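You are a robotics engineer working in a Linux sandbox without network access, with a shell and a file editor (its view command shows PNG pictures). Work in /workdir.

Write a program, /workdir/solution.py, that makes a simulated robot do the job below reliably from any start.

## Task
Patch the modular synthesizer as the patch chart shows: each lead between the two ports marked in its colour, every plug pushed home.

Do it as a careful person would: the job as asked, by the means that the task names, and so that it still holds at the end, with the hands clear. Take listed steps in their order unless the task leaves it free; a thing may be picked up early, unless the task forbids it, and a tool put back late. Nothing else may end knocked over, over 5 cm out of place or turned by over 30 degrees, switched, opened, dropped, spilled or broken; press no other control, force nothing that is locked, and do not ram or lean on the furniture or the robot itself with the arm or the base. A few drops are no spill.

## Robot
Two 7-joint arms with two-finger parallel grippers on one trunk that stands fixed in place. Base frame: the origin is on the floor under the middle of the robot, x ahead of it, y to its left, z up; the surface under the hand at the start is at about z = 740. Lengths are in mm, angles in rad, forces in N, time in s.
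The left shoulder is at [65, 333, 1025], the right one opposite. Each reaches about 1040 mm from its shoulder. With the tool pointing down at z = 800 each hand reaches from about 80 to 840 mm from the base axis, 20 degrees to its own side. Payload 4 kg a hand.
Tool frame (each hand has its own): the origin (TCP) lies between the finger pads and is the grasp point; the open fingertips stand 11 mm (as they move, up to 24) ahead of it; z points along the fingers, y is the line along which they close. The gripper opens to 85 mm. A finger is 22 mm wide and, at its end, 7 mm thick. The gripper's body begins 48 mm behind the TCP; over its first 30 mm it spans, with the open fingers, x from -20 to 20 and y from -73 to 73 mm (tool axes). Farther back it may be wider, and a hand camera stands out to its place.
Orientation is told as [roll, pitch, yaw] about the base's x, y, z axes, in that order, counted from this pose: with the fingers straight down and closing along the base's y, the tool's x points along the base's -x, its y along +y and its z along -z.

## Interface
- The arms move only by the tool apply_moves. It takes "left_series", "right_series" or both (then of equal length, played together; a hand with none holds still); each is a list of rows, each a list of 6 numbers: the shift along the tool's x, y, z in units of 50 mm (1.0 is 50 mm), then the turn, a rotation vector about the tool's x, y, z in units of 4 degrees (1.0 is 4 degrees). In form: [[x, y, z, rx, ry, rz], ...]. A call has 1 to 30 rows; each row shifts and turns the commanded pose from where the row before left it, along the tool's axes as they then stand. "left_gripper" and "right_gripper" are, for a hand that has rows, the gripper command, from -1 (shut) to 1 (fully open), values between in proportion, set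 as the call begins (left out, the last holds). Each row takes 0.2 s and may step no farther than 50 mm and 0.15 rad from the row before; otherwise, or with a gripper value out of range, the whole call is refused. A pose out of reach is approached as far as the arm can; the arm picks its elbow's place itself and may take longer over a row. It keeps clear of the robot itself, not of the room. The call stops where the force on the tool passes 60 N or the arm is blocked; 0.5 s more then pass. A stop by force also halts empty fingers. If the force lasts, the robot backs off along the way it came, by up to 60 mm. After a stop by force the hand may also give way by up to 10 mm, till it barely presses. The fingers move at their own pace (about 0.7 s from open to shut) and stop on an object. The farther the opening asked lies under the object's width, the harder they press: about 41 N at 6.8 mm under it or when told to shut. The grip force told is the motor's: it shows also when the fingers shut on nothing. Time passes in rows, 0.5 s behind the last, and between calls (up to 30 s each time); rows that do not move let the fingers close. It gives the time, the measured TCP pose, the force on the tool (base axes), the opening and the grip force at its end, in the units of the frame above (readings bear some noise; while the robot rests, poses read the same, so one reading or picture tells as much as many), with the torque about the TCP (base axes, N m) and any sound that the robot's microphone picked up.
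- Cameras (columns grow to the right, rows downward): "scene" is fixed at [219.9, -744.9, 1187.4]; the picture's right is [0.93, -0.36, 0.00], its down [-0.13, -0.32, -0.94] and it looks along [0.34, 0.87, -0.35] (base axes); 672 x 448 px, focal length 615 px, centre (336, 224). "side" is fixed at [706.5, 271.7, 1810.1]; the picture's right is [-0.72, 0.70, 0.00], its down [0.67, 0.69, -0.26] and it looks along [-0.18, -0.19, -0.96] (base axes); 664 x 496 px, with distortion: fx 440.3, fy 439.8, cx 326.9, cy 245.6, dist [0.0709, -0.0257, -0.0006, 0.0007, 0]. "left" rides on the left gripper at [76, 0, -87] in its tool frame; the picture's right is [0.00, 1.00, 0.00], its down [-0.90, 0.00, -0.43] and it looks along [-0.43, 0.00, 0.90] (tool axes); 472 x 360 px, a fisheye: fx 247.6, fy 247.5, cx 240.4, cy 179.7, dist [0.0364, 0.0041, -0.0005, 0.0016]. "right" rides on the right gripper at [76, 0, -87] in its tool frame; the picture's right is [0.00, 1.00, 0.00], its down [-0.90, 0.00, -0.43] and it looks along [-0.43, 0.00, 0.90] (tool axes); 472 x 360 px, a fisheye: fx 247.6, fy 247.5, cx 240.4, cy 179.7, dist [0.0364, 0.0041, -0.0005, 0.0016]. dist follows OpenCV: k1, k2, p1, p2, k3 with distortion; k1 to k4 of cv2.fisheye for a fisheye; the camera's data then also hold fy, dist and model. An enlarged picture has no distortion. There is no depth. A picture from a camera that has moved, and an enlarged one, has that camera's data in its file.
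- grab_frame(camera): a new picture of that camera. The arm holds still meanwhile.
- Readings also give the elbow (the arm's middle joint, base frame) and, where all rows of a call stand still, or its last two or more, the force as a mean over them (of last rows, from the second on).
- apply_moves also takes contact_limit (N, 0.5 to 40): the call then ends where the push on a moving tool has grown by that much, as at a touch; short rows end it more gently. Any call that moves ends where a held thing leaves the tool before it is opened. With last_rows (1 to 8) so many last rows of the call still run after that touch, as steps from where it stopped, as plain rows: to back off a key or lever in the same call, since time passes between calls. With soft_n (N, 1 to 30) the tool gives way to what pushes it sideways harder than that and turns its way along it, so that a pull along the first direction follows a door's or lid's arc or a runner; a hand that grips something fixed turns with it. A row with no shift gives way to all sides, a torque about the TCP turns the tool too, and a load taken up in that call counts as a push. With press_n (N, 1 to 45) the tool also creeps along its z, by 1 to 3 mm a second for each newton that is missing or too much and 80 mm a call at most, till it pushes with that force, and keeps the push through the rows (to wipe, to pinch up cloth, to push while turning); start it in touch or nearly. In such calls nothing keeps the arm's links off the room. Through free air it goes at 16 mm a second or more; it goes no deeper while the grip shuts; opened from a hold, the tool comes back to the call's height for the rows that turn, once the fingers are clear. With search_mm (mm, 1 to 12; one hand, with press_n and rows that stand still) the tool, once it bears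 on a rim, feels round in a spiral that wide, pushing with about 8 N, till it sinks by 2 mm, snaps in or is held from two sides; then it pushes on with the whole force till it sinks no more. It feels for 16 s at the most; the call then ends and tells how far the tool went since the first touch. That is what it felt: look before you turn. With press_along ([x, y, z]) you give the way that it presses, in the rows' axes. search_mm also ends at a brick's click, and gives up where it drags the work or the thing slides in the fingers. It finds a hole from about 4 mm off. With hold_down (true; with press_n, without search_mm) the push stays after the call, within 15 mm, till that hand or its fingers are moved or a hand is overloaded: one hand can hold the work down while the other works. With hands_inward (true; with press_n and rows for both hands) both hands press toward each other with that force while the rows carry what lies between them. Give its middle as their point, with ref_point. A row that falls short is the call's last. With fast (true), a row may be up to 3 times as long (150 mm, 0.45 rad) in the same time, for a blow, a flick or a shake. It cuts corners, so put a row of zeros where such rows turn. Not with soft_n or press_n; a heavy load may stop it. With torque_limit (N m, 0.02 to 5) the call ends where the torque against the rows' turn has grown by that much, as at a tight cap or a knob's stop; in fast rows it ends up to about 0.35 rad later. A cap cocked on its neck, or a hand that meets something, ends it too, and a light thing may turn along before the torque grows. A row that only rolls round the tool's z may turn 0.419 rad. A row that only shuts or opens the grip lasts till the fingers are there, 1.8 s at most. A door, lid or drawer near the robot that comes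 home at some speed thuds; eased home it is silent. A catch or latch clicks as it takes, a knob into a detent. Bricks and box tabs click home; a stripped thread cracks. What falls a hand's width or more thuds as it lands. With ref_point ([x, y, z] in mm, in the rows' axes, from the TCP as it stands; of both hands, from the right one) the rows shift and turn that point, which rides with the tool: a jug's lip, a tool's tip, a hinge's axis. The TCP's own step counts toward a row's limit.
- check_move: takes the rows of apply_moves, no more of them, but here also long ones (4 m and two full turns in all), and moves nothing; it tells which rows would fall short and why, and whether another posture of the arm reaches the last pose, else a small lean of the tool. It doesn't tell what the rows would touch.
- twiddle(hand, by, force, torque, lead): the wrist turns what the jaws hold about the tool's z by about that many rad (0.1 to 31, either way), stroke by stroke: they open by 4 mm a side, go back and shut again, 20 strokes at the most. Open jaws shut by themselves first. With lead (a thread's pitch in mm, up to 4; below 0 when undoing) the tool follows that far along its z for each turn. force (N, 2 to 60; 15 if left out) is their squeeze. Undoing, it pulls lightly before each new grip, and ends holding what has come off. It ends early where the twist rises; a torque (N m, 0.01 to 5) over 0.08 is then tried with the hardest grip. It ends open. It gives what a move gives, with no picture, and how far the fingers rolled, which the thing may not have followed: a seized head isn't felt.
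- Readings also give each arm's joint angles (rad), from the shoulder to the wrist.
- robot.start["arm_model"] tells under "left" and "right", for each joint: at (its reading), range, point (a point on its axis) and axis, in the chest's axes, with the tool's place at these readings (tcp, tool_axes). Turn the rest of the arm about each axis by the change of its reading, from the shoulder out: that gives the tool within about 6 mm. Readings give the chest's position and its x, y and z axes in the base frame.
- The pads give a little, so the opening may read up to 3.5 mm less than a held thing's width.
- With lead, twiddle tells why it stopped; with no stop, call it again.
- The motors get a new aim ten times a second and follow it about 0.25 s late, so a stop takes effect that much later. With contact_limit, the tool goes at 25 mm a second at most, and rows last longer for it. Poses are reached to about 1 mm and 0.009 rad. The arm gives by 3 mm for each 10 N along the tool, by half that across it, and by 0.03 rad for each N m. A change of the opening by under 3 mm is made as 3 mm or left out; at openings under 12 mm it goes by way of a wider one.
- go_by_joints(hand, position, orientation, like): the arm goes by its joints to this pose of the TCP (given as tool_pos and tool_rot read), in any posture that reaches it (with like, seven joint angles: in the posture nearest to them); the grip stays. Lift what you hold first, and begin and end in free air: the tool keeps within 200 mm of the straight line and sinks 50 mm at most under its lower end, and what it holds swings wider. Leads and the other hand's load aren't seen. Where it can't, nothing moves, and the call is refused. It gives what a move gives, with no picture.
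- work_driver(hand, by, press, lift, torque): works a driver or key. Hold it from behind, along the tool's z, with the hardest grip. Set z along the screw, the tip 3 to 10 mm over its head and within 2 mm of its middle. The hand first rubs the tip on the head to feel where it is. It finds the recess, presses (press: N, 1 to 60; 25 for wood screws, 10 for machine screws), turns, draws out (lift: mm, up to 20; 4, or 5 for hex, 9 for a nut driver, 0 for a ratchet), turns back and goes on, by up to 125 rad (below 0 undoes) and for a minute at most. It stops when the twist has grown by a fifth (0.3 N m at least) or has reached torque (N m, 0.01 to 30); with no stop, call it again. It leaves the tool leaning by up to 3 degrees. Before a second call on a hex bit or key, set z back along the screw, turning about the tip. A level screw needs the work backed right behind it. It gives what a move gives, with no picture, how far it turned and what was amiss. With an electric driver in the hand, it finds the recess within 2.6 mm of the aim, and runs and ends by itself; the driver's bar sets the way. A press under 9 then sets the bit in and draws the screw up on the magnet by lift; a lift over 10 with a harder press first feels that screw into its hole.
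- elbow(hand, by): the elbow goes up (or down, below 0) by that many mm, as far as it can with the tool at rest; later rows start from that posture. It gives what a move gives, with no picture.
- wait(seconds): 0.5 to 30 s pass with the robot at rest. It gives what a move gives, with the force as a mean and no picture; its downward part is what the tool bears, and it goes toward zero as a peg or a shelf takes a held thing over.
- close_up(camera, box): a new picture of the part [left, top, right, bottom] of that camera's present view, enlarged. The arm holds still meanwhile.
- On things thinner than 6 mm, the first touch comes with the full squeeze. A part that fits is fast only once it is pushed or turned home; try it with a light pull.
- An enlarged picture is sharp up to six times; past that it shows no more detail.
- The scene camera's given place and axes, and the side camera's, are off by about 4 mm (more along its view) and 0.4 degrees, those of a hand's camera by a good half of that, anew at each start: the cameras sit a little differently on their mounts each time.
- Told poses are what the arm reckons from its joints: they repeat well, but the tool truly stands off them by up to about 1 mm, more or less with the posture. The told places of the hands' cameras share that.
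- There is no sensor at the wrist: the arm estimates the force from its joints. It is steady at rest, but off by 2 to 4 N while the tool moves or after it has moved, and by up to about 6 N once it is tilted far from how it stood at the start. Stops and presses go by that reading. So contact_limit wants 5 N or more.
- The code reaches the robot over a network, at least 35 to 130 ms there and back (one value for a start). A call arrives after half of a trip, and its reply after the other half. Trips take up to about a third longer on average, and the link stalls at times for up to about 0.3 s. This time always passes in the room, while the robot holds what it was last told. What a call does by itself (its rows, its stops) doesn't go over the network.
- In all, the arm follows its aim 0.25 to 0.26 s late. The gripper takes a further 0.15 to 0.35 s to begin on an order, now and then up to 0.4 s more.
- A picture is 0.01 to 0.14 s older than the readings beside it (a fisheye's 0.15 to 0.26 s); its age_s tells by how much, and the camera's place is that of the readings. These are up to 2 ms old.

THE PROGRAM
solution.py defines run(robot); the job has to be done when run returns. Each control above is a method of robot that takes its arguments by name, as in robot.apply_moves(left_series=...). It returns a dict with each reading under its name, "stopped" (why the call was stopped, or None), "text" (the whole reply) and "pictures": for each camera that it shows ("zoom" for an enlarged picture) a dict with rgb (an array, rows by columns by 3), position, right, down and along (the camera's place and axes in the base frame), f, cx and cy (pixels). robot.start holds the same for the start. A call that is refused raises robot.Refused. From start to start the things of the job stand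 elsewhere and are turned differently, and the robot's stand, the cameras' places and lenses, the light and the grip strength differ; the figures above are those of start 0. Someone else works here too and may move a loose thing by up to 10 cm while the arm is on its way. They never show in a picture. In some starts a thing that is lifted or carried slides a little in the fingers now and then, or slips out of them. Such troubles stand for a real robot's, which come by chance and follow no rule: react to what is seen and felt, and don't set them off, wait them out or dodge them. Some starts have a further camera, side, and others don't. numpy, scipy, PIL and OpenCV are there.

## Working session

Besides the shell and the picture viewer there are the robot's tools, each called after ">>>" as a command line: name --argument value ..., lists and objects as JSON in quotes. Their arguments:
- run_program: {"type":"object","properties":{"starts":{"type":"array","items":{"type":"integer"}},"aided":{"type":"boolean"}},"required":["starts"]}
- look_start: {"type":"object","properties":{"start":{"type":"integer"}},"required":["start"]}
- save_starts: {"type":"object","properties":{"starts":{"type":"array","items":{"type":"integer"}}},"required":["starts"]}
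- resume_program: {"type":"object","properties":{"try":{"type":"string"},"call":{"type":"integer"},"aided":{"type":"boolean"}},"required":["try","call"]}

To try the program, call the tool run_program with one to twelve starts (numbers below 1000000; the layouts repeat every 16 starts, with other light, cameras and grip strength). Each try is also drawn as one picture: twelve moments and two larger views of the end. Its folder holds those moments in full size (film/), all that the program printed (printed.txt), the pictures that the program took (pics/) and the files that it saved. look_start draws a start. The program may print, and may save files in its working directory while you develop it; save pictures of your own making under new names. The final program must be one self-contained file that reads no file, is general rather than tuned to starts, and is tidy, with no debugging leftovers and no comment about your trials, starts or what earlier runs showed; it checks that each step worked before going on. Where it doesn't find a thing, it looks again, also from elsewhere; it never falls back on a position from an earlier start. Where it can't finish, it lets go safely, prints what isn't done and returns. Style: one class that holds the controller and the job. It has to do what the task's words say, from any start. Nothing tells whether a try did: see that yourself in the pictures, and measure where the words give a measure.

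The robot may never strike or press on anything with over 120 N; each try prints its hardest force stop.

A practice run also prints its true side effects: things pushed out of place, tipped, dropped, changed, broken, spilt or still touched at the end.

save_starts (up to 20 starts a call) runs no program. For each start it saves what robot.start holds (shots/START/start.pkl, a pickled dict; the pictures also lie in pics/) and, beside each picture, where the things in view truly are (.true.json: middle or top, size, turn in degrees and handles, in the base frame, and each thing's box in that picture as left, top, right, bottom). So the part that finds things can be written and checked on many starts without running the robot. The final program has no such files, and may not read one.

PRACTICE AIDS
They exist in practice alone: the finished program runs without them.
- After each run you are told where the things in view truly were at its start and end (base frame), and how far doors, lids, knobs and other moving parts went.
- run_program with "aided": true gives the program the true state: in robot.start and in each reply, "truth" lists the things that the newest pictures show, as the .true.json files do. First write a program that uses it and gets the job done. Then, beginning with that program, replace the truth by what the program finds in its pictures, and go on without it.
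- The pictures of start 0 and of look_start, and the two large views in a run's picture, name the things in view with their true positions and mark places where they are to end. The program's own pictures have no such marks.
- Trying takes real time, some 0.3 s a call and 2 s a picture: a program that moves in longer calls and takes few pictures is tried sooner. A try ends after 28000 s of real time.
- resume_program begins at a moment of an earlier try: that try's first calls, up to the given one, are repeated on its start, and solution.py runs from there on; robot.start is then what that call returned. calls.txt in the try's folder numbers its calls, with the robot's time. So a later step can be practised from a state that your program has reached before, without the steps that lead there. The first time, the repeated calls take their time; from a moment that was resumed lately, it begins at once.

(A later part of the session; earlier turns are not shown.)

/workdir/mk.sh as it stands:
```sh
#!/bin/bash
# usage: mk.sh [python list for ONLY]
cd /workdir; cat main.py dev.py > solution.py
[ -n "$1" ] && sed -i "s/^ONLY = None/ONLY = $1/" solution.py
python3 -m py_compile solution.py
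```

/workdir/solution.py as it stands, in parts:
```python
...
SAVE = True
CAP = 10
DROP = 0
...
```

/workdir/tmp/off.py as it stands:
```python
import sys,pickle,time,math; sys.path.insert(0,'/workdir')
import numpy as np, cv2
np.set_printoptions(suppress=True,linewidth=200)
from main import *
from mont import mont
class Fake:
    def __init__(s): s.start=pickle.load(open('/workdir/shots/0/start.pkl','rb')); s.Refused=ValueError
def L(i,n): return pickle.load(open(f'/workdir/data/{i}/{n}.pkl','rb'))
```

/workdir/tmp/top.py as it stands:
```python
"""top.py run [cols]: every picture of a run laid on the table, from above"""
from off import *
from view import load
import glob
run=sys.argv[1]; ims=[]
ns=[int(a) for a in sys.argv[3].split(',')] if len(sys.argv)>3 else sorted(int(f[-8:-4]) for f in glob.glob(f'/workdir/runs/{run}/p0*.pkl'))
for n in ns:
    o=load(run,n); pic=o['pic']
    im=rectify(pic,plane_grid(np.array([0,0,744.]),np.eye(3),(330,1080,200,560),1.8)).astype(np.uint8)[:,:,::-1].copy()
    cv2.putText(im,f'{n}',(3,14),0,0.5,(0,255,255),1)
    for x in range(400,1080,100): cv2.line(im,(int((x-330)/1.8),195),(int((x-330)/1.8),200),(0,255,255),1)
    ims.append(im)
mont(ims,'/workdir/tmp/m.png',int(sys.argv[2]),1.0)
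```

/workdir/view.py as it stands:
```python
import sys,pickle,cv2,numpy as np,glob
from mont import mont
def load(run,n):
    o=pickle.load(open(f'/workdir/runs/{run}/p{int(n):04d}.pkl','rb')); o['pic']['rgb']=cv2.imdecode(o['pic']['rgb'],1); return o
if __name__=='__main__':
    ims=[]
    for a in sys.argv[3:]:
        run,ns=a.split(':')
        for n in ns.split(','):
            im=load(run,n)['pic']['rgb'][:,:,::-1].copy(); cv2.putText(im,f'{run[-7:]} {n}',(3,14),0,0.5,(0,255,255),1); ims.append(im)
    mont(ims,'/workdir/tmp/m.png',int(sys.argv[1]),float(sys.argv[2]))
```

```bash
cd /workdir; awk '/^5 /,/^50 /' runs/043_start6022/log.txt | cut -c1-130; cd tmp; python3 top.py 043_start6022 2 $(cd ../runs/043_start6022; ls p00[0-4]*.pkl | sed 's/p0*//; s/.pkl//' | sed -n '4,9p' | paste -sd,)
```

```text
5 t1031 go_by |l n0 [ 682.   373.2 1030.2] w19.7 F[-0. -4. -0.] q[ 0.1  0.9  0.6  0.7  2.7 -1.7 -2.9] el[ 380.  301. 1297.] MARGIN
6 close_up {'camera': 'left', 'box': [77, 16, 276, 207]}
## lying black 100 0.63 [681.9 478.5 745.4] no truth; 0.56 [696.5 477.4 745.4] no truth;
## grasp c143.4 NO behind 0.0 [696.5 477.4] lean[-16. -19.]
7 t1037 go_by |l n0 [ 749.4  368.1 1019.7] w19.7 F[-0.  0. -0.] q[ 0.1  0.9  0.6  0.6  2.7 -1.5 -1.3] el[ 390.  301. 1285.] 
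8 close_up {'camera': 'left', 'box': [180, 131, 332, 228]}
9 t1043 go_by |l n0 [ 751.4  373.8 1030.3] w19.7 F[ 2. -2.  1.] q[ 0.1  0.9  0.6  0.6  2.6 -1.6 -2.9] el[ 394.  306. 1279.] MARGIN
10 t1044 apply |l n7 [750.3 427.4 850.5] w0.0 F[2. 0. 0.] q[ 0.4  1.4  1.3  0.7  2.5 -1.4 -2.9] el[ 444.  180. 1109.] MARGIN j7 0.
11 t1046 apply |l n7 [751.2 458.6 791.1] w0.0 F[-2. -1.  1.] q[ 0.4  1.4  1.3  0.7  2.5 -1.3 -2.9] el[ 453.  188. 1077.] MARGIN j7
12 t1051 apply |l n23 [751.4 481.5 790.3] w0.0 F[ 1. -3.  0.] q[ 0.3  1.4  1.3  0.7  2.5 -1.3 -2.9] el[ 457.  199. 1077.] stopped 
13 t1052 apply |l n8 [751.3 481.6 790.5] w0.0 F[ 1. -3. -0.] q[ 0.3  1.4  1.3  0.7  2.5 -1.3 -2.9] el[ 457.  200. 1077.] stopped i
14 t1053 apply |l n2 [751.4 479.9 790.2] w0.0 F[-0. -1. -1.] q[ 0.3  1.4  1.3  0.7  2.5 -1.3 -2.9] el[ 457.  200. 1074.] MARGIN j7
15 t1055 apply |l n4 [751.5 480.  774.1] w0.0 F[-0.  0. -0.] q[ 0.3  1.5  1.3  0.7  2.5 -1.3 -2.9] el[ 458.  200. 1064.] MARGIN j7
16 t1058 apply |l n17 [751.7 479.3 762.4] w0.0 F[-0. -1.  1.] q[ 0.3  1.5  1.3  0.7  2.5 -1.3 -2.9] el[ 459.  199. 1056.] MARGIN j
17 t1059 apply |l n9 [751.6 479.2 762.4] w0.0 F[-1. -0.  1.] q[ 0.3  1.5  1.3  0.7  2.5 -1.3 -2.9] el[ 459.  199. 1056.] MARGIN j7
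18 t1060 apply |l n2 [751.5 479.2 763.4] w0.0 F[-0. -0. -1.] q[ 0.3  1.5  1.3  0.7  2.5 -1.3 -2.9] el[ 459.  199. 1057.] MARGIN j7
## touch -2.1
19 t1063 apply |l n11 [751.2 434.1 764. ] w0.0 F[0. 2. 3.] q[ 0.4  1.5  1.3  0.7  2.4 -1.3 -3. ] el[ 449.  173. 1057.] MARGIN j7 0
20 t1065 apply |l n7 [751.4 414.2 764.4] w0.0 F[-1.  1.  2.] q[ 0.1  1.3  1.   0.7  2.2 -1.4 -2.7] el[ 468.  289. 1120.] 
21 t1066 apply |l n2 [751.6 414.6 762.6] w41.6 F[-0. -0.  4.] q[ 0.1  1.3  1.   0.7  2.2 -1.4 -2.7] el[ 468.  287. 1120.] 
22 t1067 apply |l n1 [751.7 414.4 762.6] w41.6 F[-0. -0.  3.] q[ 0.1  1.3  1.   0.7  2.2 -1.4 -2.7] el[ 468.  287. 1121.] 
23 t1068 apply |l n4 [752.  386.4 765.5] w42.1 F[-1. -0.  6.] q[ 0.2  1.3  1.   0.7  2.2 -1.4 -2.7] el[ 464.  266. 1123.] 
24 t1069 apply |l n1 [753.  390.8 767.3] w0.0 F[-1.  3.  9.] q[ 0.2  1.3  1.   0.7  2.2 -1.4 -2.7] el[ 464.  268. 1124.] 
25 t1071 apply |l n1 [752.8 391.  766.9] w42.1 F[ 0. -2.  2.] q[ 0.2  1.3  1.   0.7  2.2 -1.4 -2.7] el[ 464.  268. 1124.] 
## TROUBLE the black lead by the wall was missed
## STEP black {'left': None, 'right': None}
26 t1073 apply |l n5 [750.5 374.8 826. ] w42.1 F[ 1. -2.  0.] q[ 0.2  1.3  1.   0.6  2.2 -1.5 -2.8] el[ 457.  269. 1151.] 
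27 t1076 apply |l n12 [ 750.9  373.7 1030.1] w42.1 F[ 0. -3.  0.] q[ 0.2  1.   1.1  0.6  2.2 -1.7 -2.8] el[ 409.  274. 1254.] 
28 t1081 go_by |l n0 [ 449.8  317.8 1070.3] w42.1 F[ 1. -2.  0.] q[ 0.8  0.3  1.3  1.6  2.7 -1.5 -1.3] el[ 158.  238. 1424.] 
29 t1083 go_by |l n0 [ 629.3  368.9 1019.6] w42.1 F[ 0. -2.  1.] q[ 0.2  0.7  0.7  1.   2.7 -1.5 -1.2] el[ 330.  273. 1342.] 
30 grab_frame {'camera': 'left'}
## wall 498.25615313581943 394.0 card [917.   78.5 883.2]
## lying black 290 0.59 [646.9 484.7 745.4] no truth;
31 close_up {'camera': 'left', 'box': [170, 137, 286, 234]}
## lying black 60 0.53 [653.3 480.7 745.4] no truth;
32 t1087 go_by |l n0 [ 653.7  373.1 1030.2] w42.1 F[-2. -2.  1.] q[ 0.2  0.8  0.7  0.9  2.7 -1.6 -2.3] el[ 352.  285. 1325.] 
33 close_up {'camera': 'left', 'box': [68, 17, 308, 254]}
## lying black 100 0.57 [650.5 483.2 745.4] no truth;
## grasp c62.4 NO behind 45.0 [689.5 461.1] lean[-23. -11.]
34 t1091 go_by |l n0 [ 719.7  366.5 1019.8] w42.1 F[ 0. -3.  2.] q[ 0.1  0.9  0.6  0.6  2.7 -1.7 -1.4] el[ 394.  305. 1279.] 
35 close_up {'camera': 'left', 'box': [174, 118, 331, 213]}
36 t1097 go_by |l n0 [ 696.1  372.9 1030.3] w42.1 F[ 0. -0. -0.] q[ 0.1  0.9  0.6  0.5  2.7 -1.8 -2.9] el[ 394.  310. 1281.] MARGI
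37 t1098 apply |l n7 [695.7 429.5 851.2] w0.0 F[ 1. -1.  0.] q[ 0.6  1.3  1.3  1.   2.5 -1.3 -2.8] el[ 411.  124. 1131.] 
38 t1101 apply |l n7 [695.8 458.  789.9] w0.0 F[ 1. -2. -0.] q[ 0.5  1.4  1.3  1.1  2.5 -1.2 -2.8] el[ 425.  133. 1096.] 
39 t1105 apply |l n23 [695.9 481.4 789.8] w0.0 F[-1. -3. -2.] q[ 0.5  1.4  1.3  1.1  2.4 -1.1 -2.8] el[ 431.  144. 1097.] stopped 
40 t1106 apply |l n8 [696.2 481.4 789.9] w0.0 F[-1. -2. -1.] q[ 0.5  1.4  1.3  1.1  2.4 -1.1 -2.8] el[ 431.  144. 1097.] stopped i
41 t1108 apply |l n2 [696.4 480.1 789.6] w0.0 F[-1. -2. -1.] q[ 0.5  1.4  1.3  1.1  2.4 -1.1 -2.8] el[ 429.  141. 1096.] 
42 t1109 apply |l n4 [696.4 479.8 773.2] w0.0 F[-1. -2.  2.] q[ 0.5  1.4  1.3  1.1  2.4 -1.1 -2.8] el[ 431.  141. 1085.] 
43 t1112 apply |l n17 [696.2 479.6 762.3] w0.0 F[-1. -1.  0.] q[ 0.5  1.4  1.3  1.1  2.4 -1.1 -2.8] el[ 432.  140. 1078.] stopped 
44 t1113 apply |l n9 [696.1 479.4 762.3] w0.0 F[-1. -2.  0.] q[ 0.5  1.4  1.3  1.1  2.4 -1.1 -2.8] el[ 432.  140. 1078.] stopped i
45 t1114 apply |l n2 [696.1 479.4 763.6] w0.0 F[ 0. -1. -1.] q[ 0.5  1.4  1.3  1.1  2.4 -1.1 -2.8] el[ 432.  140. 1079.] 
## touch -2.2
46 t1117 apply |l n11 [696.5 434.7 763.9] w0.0 F[ 0. -1. -2.] q[ 0.6  1.4  1.3  1.1  2.4 -1.2 -2.8] el[ 421.  119. 1075.] 
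47 t1119 apply |l n7 [696.7 414.1 764.2] w0.0 F[-0. -1.  0.] q[ 0.2  1.2  1.   1.   2.2 -1.3 -2.5] el[ 449.  242. 1160.] 
48 t1120 apply |l n2 [695.8 414.4 762.5] w42.4 F[ 1. -1.  1.] q[ 0.2  1.2  1.   1.1  2.2 -1.3 -2.5] el[ 448.  241. 1160.] 
49 t1121 apply |l n1 [696.  414.3 762.5] w42.4 F[ 1. -1.  1.] q[ 0.2  1.2  1.   1.1  2.2 -1.3 -2.5] el[ 448.  241. 1160.] 
50 t1123 apply |l n4 [696.2 386.4 762.6] w42.4 F[-1. -2.  1.] q[ 0.3  1.2  1.   1.1  2.2 -1.3 -2.6] el[ 443.  222. 1162.] 
```

View /workdir/tmp/m.png

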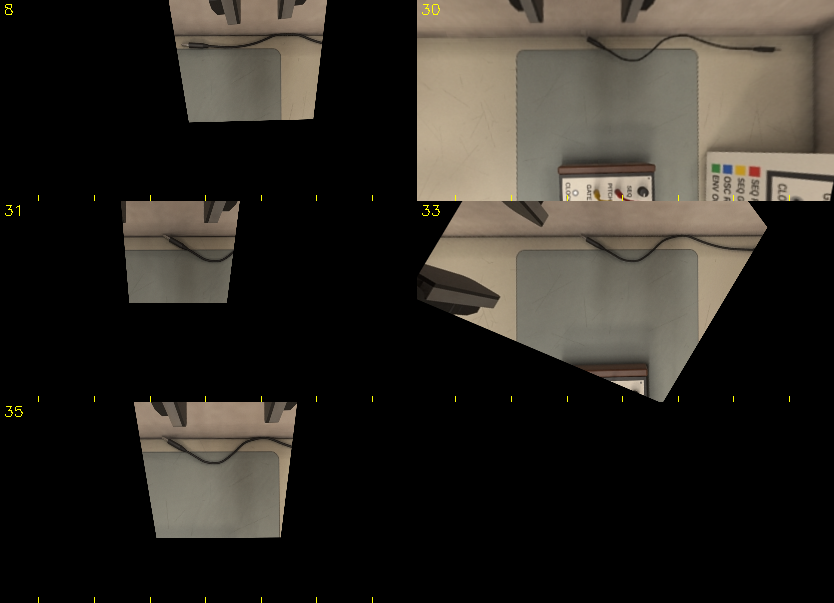

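```bash
cd /workdir; python3 mkres.py 039_start6012 517 "['black']" && python3 -m py_compile solution.py && echo ok; grep -n "TROUBLE\|STEP green" runs/039_start6004/log.txt | head -5; grep -B3 -A3 -m1 "STEP green" runs/039_start6004/log.txt | cut -c1-150; cat runs/039_start6012/calls.txt | sed -n '515,520p' | cut -c1-100
```

```text
ok
586:## STEP green {'left': None, 'right': None}
592:## TROUBLE the green lead is no longer where it was
593:## STEP green {'left': None, 'right': None}
608:## TROUBLE the green lead lay out of the fingers' reach
609:## STEP green {'left': None, 'right': None}
450 t853 go_by |r n0 [615.5 -27.5 893.9] w19.6 F[ 1. -2. -1.] q[ 0.6  0.7  0.3  2.1  0.5 -0.6 -0.4] el[ 272. -185. 1359.] 
451 close_up {'camera': 'right', 'box': [182, 118, 294, 235]}
## standing (4, 0) orange 0.8 0.0 1.0
## STEP green {'left': None, 'right': None}
452 t857 go_by |r n0 [ 557.5 -111.   956.1] w19.6 F[ 2. -2. -2.] q[ 0.4  0.5  0.5  2.2  1.3 -0.9 -0.8] el[ 235. -256. 1400.] 
453 t858 go_by |r n0 [ 532.5 -145.7  981.7] w19.6 F[ 0. -2. -1.] q[ 0.3  0.4  0.5  2.1  1.6 -1.  -0.8] el[ 223. -282. 1410.] 
454 t862 go_by |r n0 [ 449.7 -264.8 1070.2] w19.6 F[-0. -0.  0.] q[ 1.   0.3  1.3  1.6  2.7 -1.4 -1.4] el[ 143. -226. 1424.] 
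515 947.6 s apply_moves
516 948.8 s go_by_joints
517 948.8 s close_up
518 952.7 s go_by_joints
519 956.6 s go_by_joints
520 958.9 s go_by_joints
```

>>> resume_program --try "039_start6012" --call 517

```text
start 6012: the program ran to its end; ended at 1169 s after 116 calls; force stops 0; side effects: none; picture: runs/044_start6012/film.png
truly, at the start (base frame, mm): red lead middle [467.0, 415.0, 742.0]; red plug middle [452.0, 321.0, 744.0], turned 39.0 degrees; red plug middle [492.0, 323.0, 744.0], turned 147.0 degrees; yellow lead middle [527.0, -167.0, 742.0]; yellow plug middle [542.0, -73.0, 744.0], turned 134.0 degrees; yellow plug middle [579.0, -87.0, 744.0], turned 6.0 degrees; blue lead middle [611.0, 434.0, 742.0]; blue plug middle [572.0, 347.0, 744.0], turned 24.0 degrees; blue plug middle [611.0, 339.0, 744.0], turned 132.0 degrees; green lead middle [700.0, -183.0, 742.0]; green plug middle [655.0, -98.0, 744.0], turned 171.0 degrees; green plug middle [693.0, -87.0, 744.0], turned 43.0 degrees; orange lead middle [710.0, 466.0, 743.0]; orange plug middle [681.0, 373.0, 744.0], turned 174.0 degrees; orange plug middle [721.0, 372.0, 744.0], turned 173.0 degrees; purple lead middle [780.0, -168.0, 742.0]
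truly, at the end (base frame, mm): red lead middle [694.0, 228.0, 875.0]; red plug middle [659.0, 251.0, 801.0], turned -153.0 degrees; red plug middle [658.0, 203.0, 801.0], turned 162.0 degrees; yellow lead middle [674.0, 209.0, 875.0]; yellow plug middle [657.0, 155.0, 801.0], turned -27.0 degrees; yellow plug middle [626.0, 252.0, 800.0], turned 9.0 degrees; blue lead middle [667.0, 160.0, 881.0]; blue plug middle [656.0, 107.0, 801.0], turned -151.0 degrees; blue plug middle [625.0, 204.0, 801.0], turned 140.0 degrees; green lead middle [653.0, 110.0, 879.0]; green plug middle [622.0, 60.0, 800.0], turned -29.0 degrees; green plug middle [624.0, 156.0, 801.0], turned 16.0 degrees; orange lead middle [653.0, 105.0, 871.0]; orange plug middle [590.0, 109.0, 801.0], turned -163.0 degrees; orange plug middle [655.0, 59.0, 801.0], turned -156.0 degrees; purple lead middle [661.0, 65.0, 833.0]
Trouble: the black lead by the wall was missed.
seated 14 sim 1169.2 real 221
```

```bash
cd /workdir; awk '/^1 /,/^62 /' runs/044_start6012/log.txt | cut -c1-110 | grep -v "^[0-9]* t[0-9]* go_by |r"; cd tmp; python3 top.py 044_start6012 2 $(cd ../runs/044_start6012; ls p00[0-5]*.pkl | sed 's/p0*//; s/.pkl//' | sed -n '1,10p' | paste -sd,); cd ..;  python3 mkres.py 039_start6004 451 "['green','black']" && python3 -m py_compile solution.py && echo ok
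```

```text
5 t965 go_by |l n0 [ 604.1  419.5 1019.8] w19.5 F[-0. -1.  2.] q[ 0.2  0.7  0.7  1.1  2.7 -1.5 -1.1] el[ 318. 
6 grab_frame {'camera': 'left'}
## wall 547.2910345581328 415.0 card [890.4  77.2 881.1]
## lying black 290 0.62 [796.8 495.7 744.5] no truth; 0.53 [474.2 533.4 744.5] no truth;
7 close_up {'camera': 'left', 'box': [72, 113, 182, 215]}
## lying black 60 0.76 [795.7 495.9 744.5] no truth;
8 close_up {'camera': 'left', 'box': [261, 136, 373, 233]}
## lying black 60 0.81 [473.2 533.5 744.5] no truth;
9 t970 go_by |l n0 [ 473.2  422.1 1029.6] w19.5 F[ 0. -0.  1.] q[ 0.5  0.4  1.1  1.6  2.8 -1.4 -2.4] el[ 218. 
10 close_up {'camera': 'left', 'box': [66, 14, 277, 222]}
## lying black 100 0.53 [480.2 531.7 744.5] no truth;
## grasp c188.2 NO behind 0.0 [480.2 531.7] lean[-23. -18.]
11 t975 go_by |l n0 [ 559.4  417.6 1019.5] w19.5 F[-1. -1.  0.] q[ 0.3  0.6  0.8  1.3  2.8 -1.4 -1.1] el[ 282.
12 close_up {'camera': 'left', 'box': [163, 138, 316, 225]}
13 t980 go_by |l n0 [ 534.8  422.  1029.8] w19.5 F[ 0. -0.  2.] q[ 0.3  0.5  0.9  1.4  2.8 -1.4 -2.6] el[ 264.
14 t982 apply |l n7 [534.8 478.2 850.6] w0.0 F[2. 0. 1.] q[ 0.8  1.1  1.3  1.8  2.5 -0.8 -2.6] el[ 341.   75. 
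15 t984 apply |l n7 [534.5 506.3 789.5] w0.0 F[ 2. -1.  2.] q[ 0.7  1.2  1.2  1.8  2.4 -0.7 -2.5] el[ 374.   9
16 t989 apply |l n23 [534.5 530.7 788.8] w0.0 F[ 1. -2.  0.] q[ 0.6  1.2  1.2  1.8  2.4 -0.7 -2.4] el[ 386.  1
17 t990 apply |l n7 [534.5 530.7 789. ] w0.0 F[ 1. -2.  1.] q[ 0.6  1.2  1.2  1.8  2.4 -0.7 -2.4] el[ 386.  11
18 t991 apply |l n2 [534.6 528.5 789. ] w0.0 F[ 2. -1. -1.] q[ 0.6  1.2  1.2  1.8  2.4 -0.7 -2.4] el[ 384.  11
19 t992 apply |l n4 [535.  528.7 772.8] w0.0 F[ 1. -0.  2.] q[ 0.6  1.2  1.2  1.8  2.4 -0.6 -2.4] el[ 389.  11
20 t995 apply |l n17 [534.6 528.5 761.8] w0.0 F[1. 0. 2.] q[ 0.6  1.2  1.1  1.8  2.4 -0.6 -2.4] el[ 392.  111.
21 t996 apply |l n9 [534.5 528.4 761.8] w0.0 F[1. 1. 1.] q[ 0.6  1.2  1.2  1.8  2.4 -0.6 -2.4] el[ 392.  111. 
22 t998 apply |l n2 [534.6 528.5 763.1] w0.0 F[1. 0. 1.] q[ 0.6  1.2  1.2  1.8  2.4 -0.6 -2.4] el[ 392.  111. 
## touch -1.8
23 t1000 apply |l n11 [535.2 484.  763. ] w0.0 F[ 1.  1. -0.] q[ 0.7  1.3  1.2  1.8  2.4 -0.7 -2.5] el[ 370.  
24 t1002 apply |l n7 [535.  462.8 763.9] w0.0 F[ 1. -0.  3.] q[ 0.2  1.   0.9  1.7  2.2 -0.9 -2.1] el[ 398.  2
25 t1004 apply |l n2 [534.9 463.6 762.3] w42.9 F[-0.  0.  4.] q[ 0.2  1.   0.9  1.7  2.2 -0.9 -2.1] el[ 399.  
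26 t1004 apply |l n1 [534.9 463.6 762.3] w42.9 F[-0.  0.  4.] q[ 0.2  1.   0.9  1.7  2.2 -0.9 -2.1] el[ 399.  
27 t1006 apply |l n4 [534.5 435.7 762.2] w42.5 F[-1. -1.  4.] q[ 0.3  1.   0.9  1.7  2.2 -0.9 -2.2] el[ 392.  
28 t1008 apply |l n1 [535.3 436.1 764. ] w0.0 F[ 0. -0.  8.] q[ 0.3  0.9  0.9  1.7  2.2 -0.9 -2.2] el[ 391.  2
29 t1010 apply |l n1 [534.9 436.1 764.1] w42.9 F[-1. -1.  2.] q[ 0.3  0.9  0.9  1.7  2.2 -0.9 -2.2] el[ 391.  
## TROUBLE the black lead by the wall was missed
## STEP black {'left': None, 'right': None}
30 t1011 apply |l n5 [534.4 426.3 828. ] w42.9 F[ 0. -0.  1.] q[ 0.4  0.8  1.   1.7  2.3 -1.  -2.3] el[ 359.  
31 t1014 apply |l n12 [ 534.8  422.8 1030.5] w42.9 F[ 1. -0.  1.] q[ 0.4  0.6  1.2  1.4  2.6 -1.5 -2.5] el[ 28
32 t1019 go_by |l n0 [ 450.5  367.1 1070. ] w42.9 F[ 0. -1.  2.] q[ 0.6  0.3  1.2  1.6  2.7 -1.5 -1.2] el[ 179
33 t1021 go_by |l n0 [ 603.7  417.5 1019.5] w42.9 F[ 0. -1.  2.] q[ 0.2  0.7  0.7  1.1  2.7 -1.5 -1.1] el[ 318
34 grab_frame {'camera': 'left'}
## wall 548.2910345581328 416.0 card [890.4  77.2 881.1]
## lying black 290 0.74 [491.7 374.7 744.5] no truth; 0.65 [780.1 489.6 744.5] no truth;
35 close_up {'camera': 'left', 'box': [254, 30, 374, 153]}
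## lying black 60 0.76 [489.5 375.2 744.5] no truth;
36 close_up {'camera': 'left', 'box': [78, 110, 190, 214]}
## lying black 60 0.80 [779.8 490.6 744.5] no truth;
37 t1034 go_by |l n0 [ 489.7  375.3 1030.1] w42.9 F[ 0. -0.  0.] q[ 0.5  0.4  0.9  1.6  2.8 -1.3  3. ] el[ 208
38 close_up {'camera': 'left', 'box': [115, 0, 372, 234]}
## lying black 100 0.65 [489.4 375.  744.5] no truth; 0.47 [578.9 291.1 744.5] no truth;
## grasp c0.5 behind 0.0 [489.4 375. ] lean[0. 0.]
39 t1036 apply |l n6 [488.8 374.5 865.9] w17.6 F[ 0. -1.  2.] q[ 0.3  0.5  0.5  1.8  2.8 -0.9  3.1] el[ 274.  
40 close_up {'camera': 'left', 'box': [142, 46, 345, 241]}
## lying black 20 0.61 [489.3 374.7 744.5] no truth;
## grasp c6.6 behind 0.0 [489.3 374.7] lean[0. 0.]
41 t1038 apply |l n4 [488.9 374.5 816.2] w17.6 F[ 0. -0.  1.] q[ 0.2  0.6  0.4  1.9  2.8 -0.7  3.1] el[ 305.  
42 t1041 apply |l n11 [488.1 374.7 771.8] w17.6 F[ 1. -0.  1.] q[ 0.1  0.7  0.4  1.9  2.7 -0.6  3.1] el[ 334. 
43 t1043 apply |l n17 [489.2 374.5 764.4] w17.6 F[ 1. -1.  3.] q[ 0.1  0.7  0.3  1.9  2.7 -0.6  3.1] el[ 339. 
44 t1044 apply |l n12 [489.2 374.4 764.4] w17.6 F[ 1. -1.  3.] q[ 0.1  0.7  0.3  1.9  2.7 -0.6  3.1] el[ 338. 
45 t1045 apply |l n2 [489.5 374.5 766.6] w17.6 F[1. 0. 1.] q[ 0.1  0.7  0.3  1.9  2.7 -0.6  3.1] el[ 337.  302
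## touch 0.3
46 t1046 apply |l n1 [489.5 374.5 766.6] w9.0 F[1. 0. 1.] q[ 0.1  0.7  0.3  1.9  2.7 -0.6  3.1] el[ 337.  302.
47 t1048 apply |l n8 [489.4 374.4 826.2] w9.0 F[-0. -0.  1.] q[ 0.2  0.6  0.4  1.9  2.8 -0.7  3. ] el[ 297.  2
48 t1052 apply |l n16 [ 487.5  373.6 1164.4] w9.0 F[ 0. -1.  1.] q[ 0.2  0.3  0.5  1.2  3.  -1.7  2.8] el[ 182
49 t1055 go_by |l n0 [ 419.7  368.1 1164.7] w9.0 F[ 2. -1.  1.] q[ 0.9  0.2  1.4  1.4  2.9 -1.7  3. ] el[ 129.
## STEP black {'left': 'across', 'right': None}
50 t1070 go_by |l n0 [ 400.    84.9 1164.9] w9.0 F[ 1. -1.  1.] q[ 1.3  0.3  1.   1.2  2.8 -1.8 -1.9] el[ 109.
52 t1075 apply |r n4 [ 355.  -102.9  870.2] w41.0 F[-3. -2. -4.] q[ 0.1  0.6  0.3  2.4  1.7 -1.1 -0.2] el[ 313
53 close_up {'camera': 'right', 'box': [235, 18, 404, 162]}
54 t1076 apply |r n4 [ 444.2 -102.9  870. ] w41.0 F[-2. -2. -2.] q[ 0.1  0.7  0.3  2.1  1.8 -1.2 -0.4] el[ 335
55 close_up {'camera': 'right', 'box': [79, 18, 249, 161]}
## dangling [390.3   1.  869.4] lean [-4. -1.] 0.94 no truth
57 close_up {'camera': 'right', 'box': [184, 139, 289, 236]}
58 t1080 apply |r n6 [391.4 -11.5 886.3] w41.0 F[-2. -2. -3.] q[ 0.4  0.6  0.3  2.2  1.6 -1.1 -0.5] el[ 290. -
59 t1081 apply |r n1 [391.4 -11.6 886.3] w9.0 F[-2. -2. -3.] q[ 0.4  0.6  0.3  2.2  1.6 -1.1 -0.5] el[ 290. -2
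## STEP black {'left': 'across', 'right': 'upright'}
61 t1084 apply |l n8 [ 399.6  125.5 1014.8] w9.0 F[ 1. -2.  2.] q[ 0.7  0.2  0.8  2.   2.2 -1.3 -1. ] el[ 148.
62 t1087 apply |l n9 [400.6  28.3 881.6] w9.0 F[-0. -2.  3.] q[ 0.4  0.8  0.5  2.2  1.5 -1.4 -0.2] el[ 334.  2
ok
```

View /workdir/tmp/m.png

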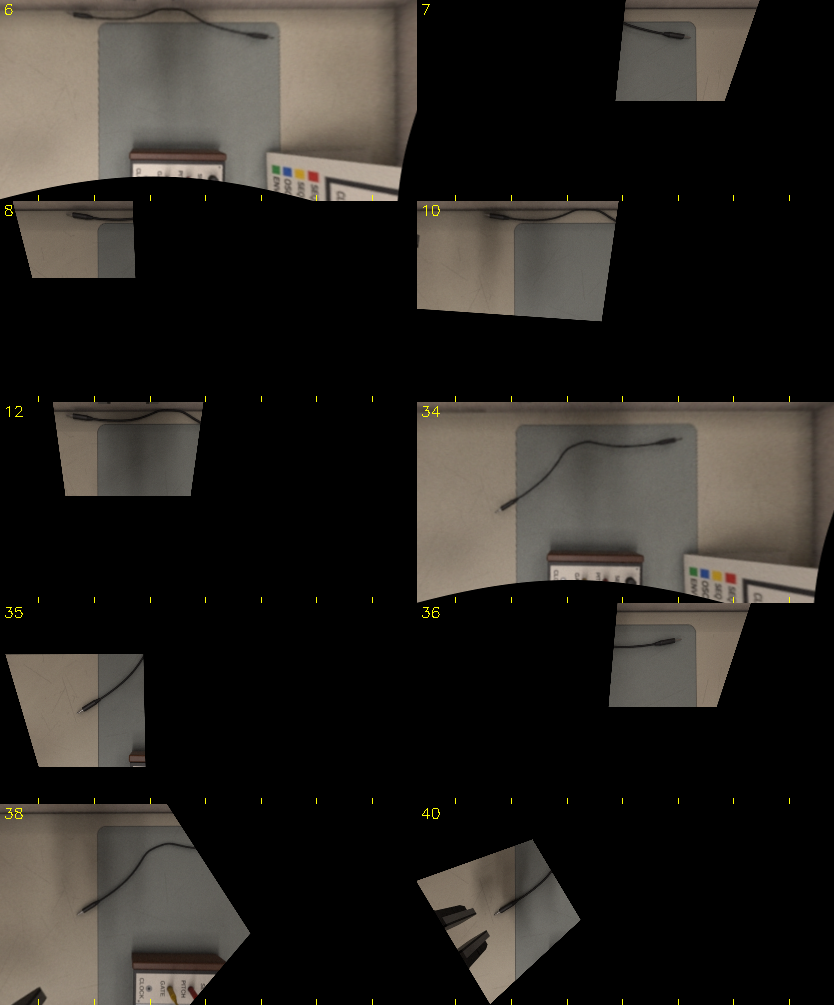

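>>> resume_program --try "039_start6004" --call 451

```text
start 6004: the program ran to its end; ended at 1372 s after 281 calls; force stops 0; side effects: none; picture: runs/045_start6004/film.png
truly, at the start (base frame, mm): red lead middle [403.0, 320.0, 742.0]; red plug middle [429.0, 228.0, 744.0], turned 64.0 degrees; red plug middle [464.0, 247.0, 744.0], turned 172.0 degrees; yellow lead middle [516.0, -164.0, 742.0]; yellow plug middle [442.0, -103.0, 744.0], turned -167.0 degrees; yellow plug middle [473.0, -78.0, 744.0], turned 74.0 degrees; blue lead middle [583.0, 441.0, 742.0]; blue plug middle [557.0, 350.0, 744.0], turned 26.0 degrees; blue plug middle [597.0, 350.0, 744.0], turned 163.0 degrees; green lead middle [560.0, -77.0, 745.0]; green plug middle [495.0, -10.0, 744.0], turned -151.0 degrees; green plug middle [528.0, 13.0, 744.0], turned -146.0 degrees; orange lead middle [662.0, 439.0, 742.0]; orange plug middle [635.0, 349.0, 744.0], turned 15.0 degrees; orange plug middle [675.0, 346.0, 744.0], turned 156.0 degrees; purple lead middle [590.0, -212.0, 742.0]
truly, at the end (base frame, mm): red lead middle [722.0, 188.0, 875.0]; red plug middle [687.0, 210.0, 801.0], turned -152.0 degrees; red plug middle [686.0, 162.0, 801.0], turned 167.0 degrees; yellow lead middle [703.0, 169.0, 874.0]; yellow plug middle [686.0, 114.0, 801.0], turned -21.0 degrees; yellow plug middle [654.0, 211.0, 800.0], turned 10.0 degrees; blue lead middle [703.0, 114.0, 873.0]; blue plug middle [653.0, 163.0, 801.0], turned -177.0 degrees; blue plug middle [685.0, 66.0, 801.0], turned 169.0 degrees; green lead middle [684.0, 67.0, 872.0]; green plug middle [653.0, 115.0, 801.0], turned -111.0 degrees; green plug middle [651.0, 19.0, 801.0], turned 115.0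 degrees; orange lead middle [683.0, 63.0, 868.0]; orange plug middle [619.0, 67.0, 801.0], turned -164.0 degrees; orange plug middle [684.0, 18.0, 801.0], turned -159.0 degrees; purple lead middle [694.0, 22.0, 839.0]
Trouble: the green lead lay out of the fingers' reach.
Trouble: the green lead lay out of the fingers' reach.
Trouble: the green lead lay out of the fingers' reach.
Trouble: the green lead lay out of the fingers' reach.
Trouble: the green plug did not go home.
Trouble: the green plug did not go home.
seated 14 sim 1372.2 real 725
```

```bash
cd /workdir; grep "^##" runs/045_start6004/log.txt | cut -c1-170 | head -120
```

```text
## STEP green {'left': None, 'right': None}
## wall 496.5717011128376 405.0 card [870.8  34.5 883.1]
## lying green 290 0.75 [682.9 -94.1 745.2] no truth; 0.60 [ 829.1 -165.7  745.2] no truth;
## lying green 60 0.94 [683.2 -95.  745.2] no truth;
## lying green 60 0.94 [ 830.4 -167.4  745.2] no truth;
## lying green 100 0.85 [683.4 -94.2 745.2] no truth;
## grasp c30.7 NO behind 0.0 [683.4 -94.2] lean[  8. -18.]
## TROUBLE the green lead lay out of the fingers' reach
## STEP green {'left': None, 'right': None}
## wall 498.5717011128376 407.0 card [870.8  34.5 883.1]
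## lying green 290 0.76 [682.7 -93.7 745.2] no truth; 0.60 [ 828.5 -165.2  745.2] no truth;
## lying green 60 0.93 [683.  -94.8 745.2] no truth;
## lying green 60 0.93 [ 830.  -167.1  745.2] no truth;
## lying green 100 0.83 [ 829.6 -166.6  745.2] no truth;
## grasp c62.3 NO behind 80.0 [ 779.8 -104.7] lean[-23.   4.]
## TROUBLE the green lead lay out of the fingers' reach
## STEP green {'left': None, 'right': None}
## wall 495.5717011128376 404.0 card [870.8  34.5 883.1]
## lying green 290 0.76 [683.3 -93.4 745.2] no truth; 0.60 [ 829.1 -164.7  745.2] no truth;
## lying green 60 0.93 [683.  -94.8 745.2] no truth;
## lying green 60 0.93 [ 829.9 -167.1  745.2] no truth;
## lying green 100 0.84 [ 830.8 -166.1  745.2] no truth;
## grasp c70.8 NO behind 80.0 [ 780.8 -104.1] lean[-23.   5.]
## TROUBLE the green lead lay out of the fingers' reach
## STEP green {'left': None, 'right': None}
## wall 496.5717011128376 405.0 card [870.8  34.5 883.1]
## lying green 290 0.77 [682.8 -93.3 745.2] no truth; 0.60 [ 829.4 -165.4  745.2] no truth;
## lying green 60 0.93 [682.6 -94.6 745.2] no truth;
## lying green 60 0.93 [ 829.6 -167.1  745.2] no truth;
## lying green 100 0.84 [ 830.  -166.7  745.2] no truth;
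## grasp c72.9 NO behind 65.0 [ 787.5 -117.6] lean[-8.  6.]
## TROUBLE the green lead lay out of the fingers' reach
## STEP green {'left': None, 'right': None}
## wall 497.5717011128376 406.0 card [870.8  34.5 883.1]
## lying green 290 0.75 [683.  -93.7 745.2] no truth; 0.62 [ 829.2 -165.6  745.2] no truth;
## lying green 60 0.94 [683.  -94.9 745.2] no truth;
## lying green 60 0.93 [ 830.3 -167.9  745.2] no truth;
## lying green 100 0.85 [ 829.7 -165.9  745.2] no truth;
## grasp c74.8 behind 80.0 [ 779.9 -103.9] lean[-23.   5.]
## touch -0.8
## STEP green {'left': None, 'right': 'across'}
## dangling [392.4  10.9 894.8] lean [0.4 1.1] 0.89 no truth
## STEP green {'left': 'upright', 'right': 'across'}
## STEP green {'left': 'upright', 'right': None}
## dangling [404.2  -2.2 873.8] lean [2.7 6.5] 0.83 no truth
## STEP green {'left': 'upright', 'right': 'upright'}
## register left (2, 1) 1.8 [654.  114.7 789.8] [-0.3 -0. ]
## azimuth -10
## ahead green 8.75
## press 30 search False off [-6.   1.  -6.8]
## press 22 rock False off [-6.2  1.1 -9. ]
## press 30 rock False off [-5.2  1.1 -9.2]
## TROUBLE the green plug did not go home
## STEP green {'left': 'upright', 'right': 'upright'}
## register left (2, 1) 0.5 [653.8 114.1 789.9] [-0.3 -0. ]
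## azimuth -10
## ahead green 5.0
## press 30 search False off [-2.8  1.2 -7.1]
## press 22 rock False off [-3.   1.2 -7.6]
## press 30 rock False off [-2.5  1.3 -7.9]
## TROUBLE the green plug did not go home
## STEP green {'left': 'askew', 'right': 'upright'}
## STEP green {'left': None, 'right': 'upright'}
## dangling [399.8  -3.7 877.3] lean [ -7. -23.] 0.73 no truth
## STEP green {'left': 'upright', 'right': 'upright'}
## register left (2, 1) 0.4 [653.9 114.5 789.7] [-0.2 -0.1]
## azimuth -10
## ahead green 0.25
## press 30 search True off [-1.   0.5 -0.7]
## standing (2, 1) green 0.69 -0.5 0.99
## STEP green {'left': None, 'right': 'upright'}
## register right (4, 1) 3.4 [650.7  21.4 788.2] [-0.2 -0.2]
## azimuth 10
## ahead green 0.25
## press 30 search True off [-0.9 -0.8 -6.3]
## standing (4, 1) green 0.63 0.0 0.99
## STEP black {'left': None, 'right': None}
## wall 497.35136769864425 404.0 card [870.8  34.5 883.1]
## lying black 290 0.71 [788.5 297.7 745.2] no truth; 0.69 [748.9 296.  745.2] no truth;
## lying black 60 0.73 [746.9 295.8 745.2] no truth; 0.72 [786.6 296.9 745.2] no truth;
## lying black 100 0.73 [750.1 298.6 745.2] no truth; 0.69 [789.8 300.2 745.2] no truth;
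## grasp c0.8 behind 0.0 [750.1 298.6] lean[0. 0.]
## lying black 20 0.79 [749.5 298.6 745.2] no truth;
## grasp c6.7 behind 0.0 [749.5 298.6] lean[0. 0.]
## touch -0.6
## STEP black {'left': 'across', 'right': None}
## dangling [390.5   6.1 867.3] lean [-3.1  2.8] 0.92 no truth
## STEP black {'left': 'across', 'right': 'upright'}
## STEP black {'left': None, 'right': 'upright'}
## dangling [395.4   4.4 867.8] lean [ 2.3 -4.5] 0.91 no truth
## STEP black {'left': 'upright', 'right': 'upright'}
## register left (4, 2) 3.1 [619.6  19.7 789.5] [-0.3 -0.1]
## azimuth 0
## ahead black 1.0
## press 30 search True off [-0.9 -0.5 -1.1]
## standing (4, 2) black 0.37 -1.0 1.0
## standing (4, 2) black 0.49 -0.5 1.0
## STEP black {'left': None, 'right': 'upright'}
## register right (5, 0) 1.2 [685.1 -29.5 788.6] [-0.1 -0.1]
## azimuth 85
## ahead black 0.75
## press 30 search True off [-0.8 -0.7 -6.6]
## standing (5, 0) black 0.76 -3.0 1.0
```

```bash
cd /workdir; cp main.py tmp/main_046.py; ./mk.sh; sed -i 's/^CAP = 10/CAP = 25/' solution.py; df -h /workdir | tail -1
```

```text
/dev/vda        252G  8.1G   74G  10% /
```

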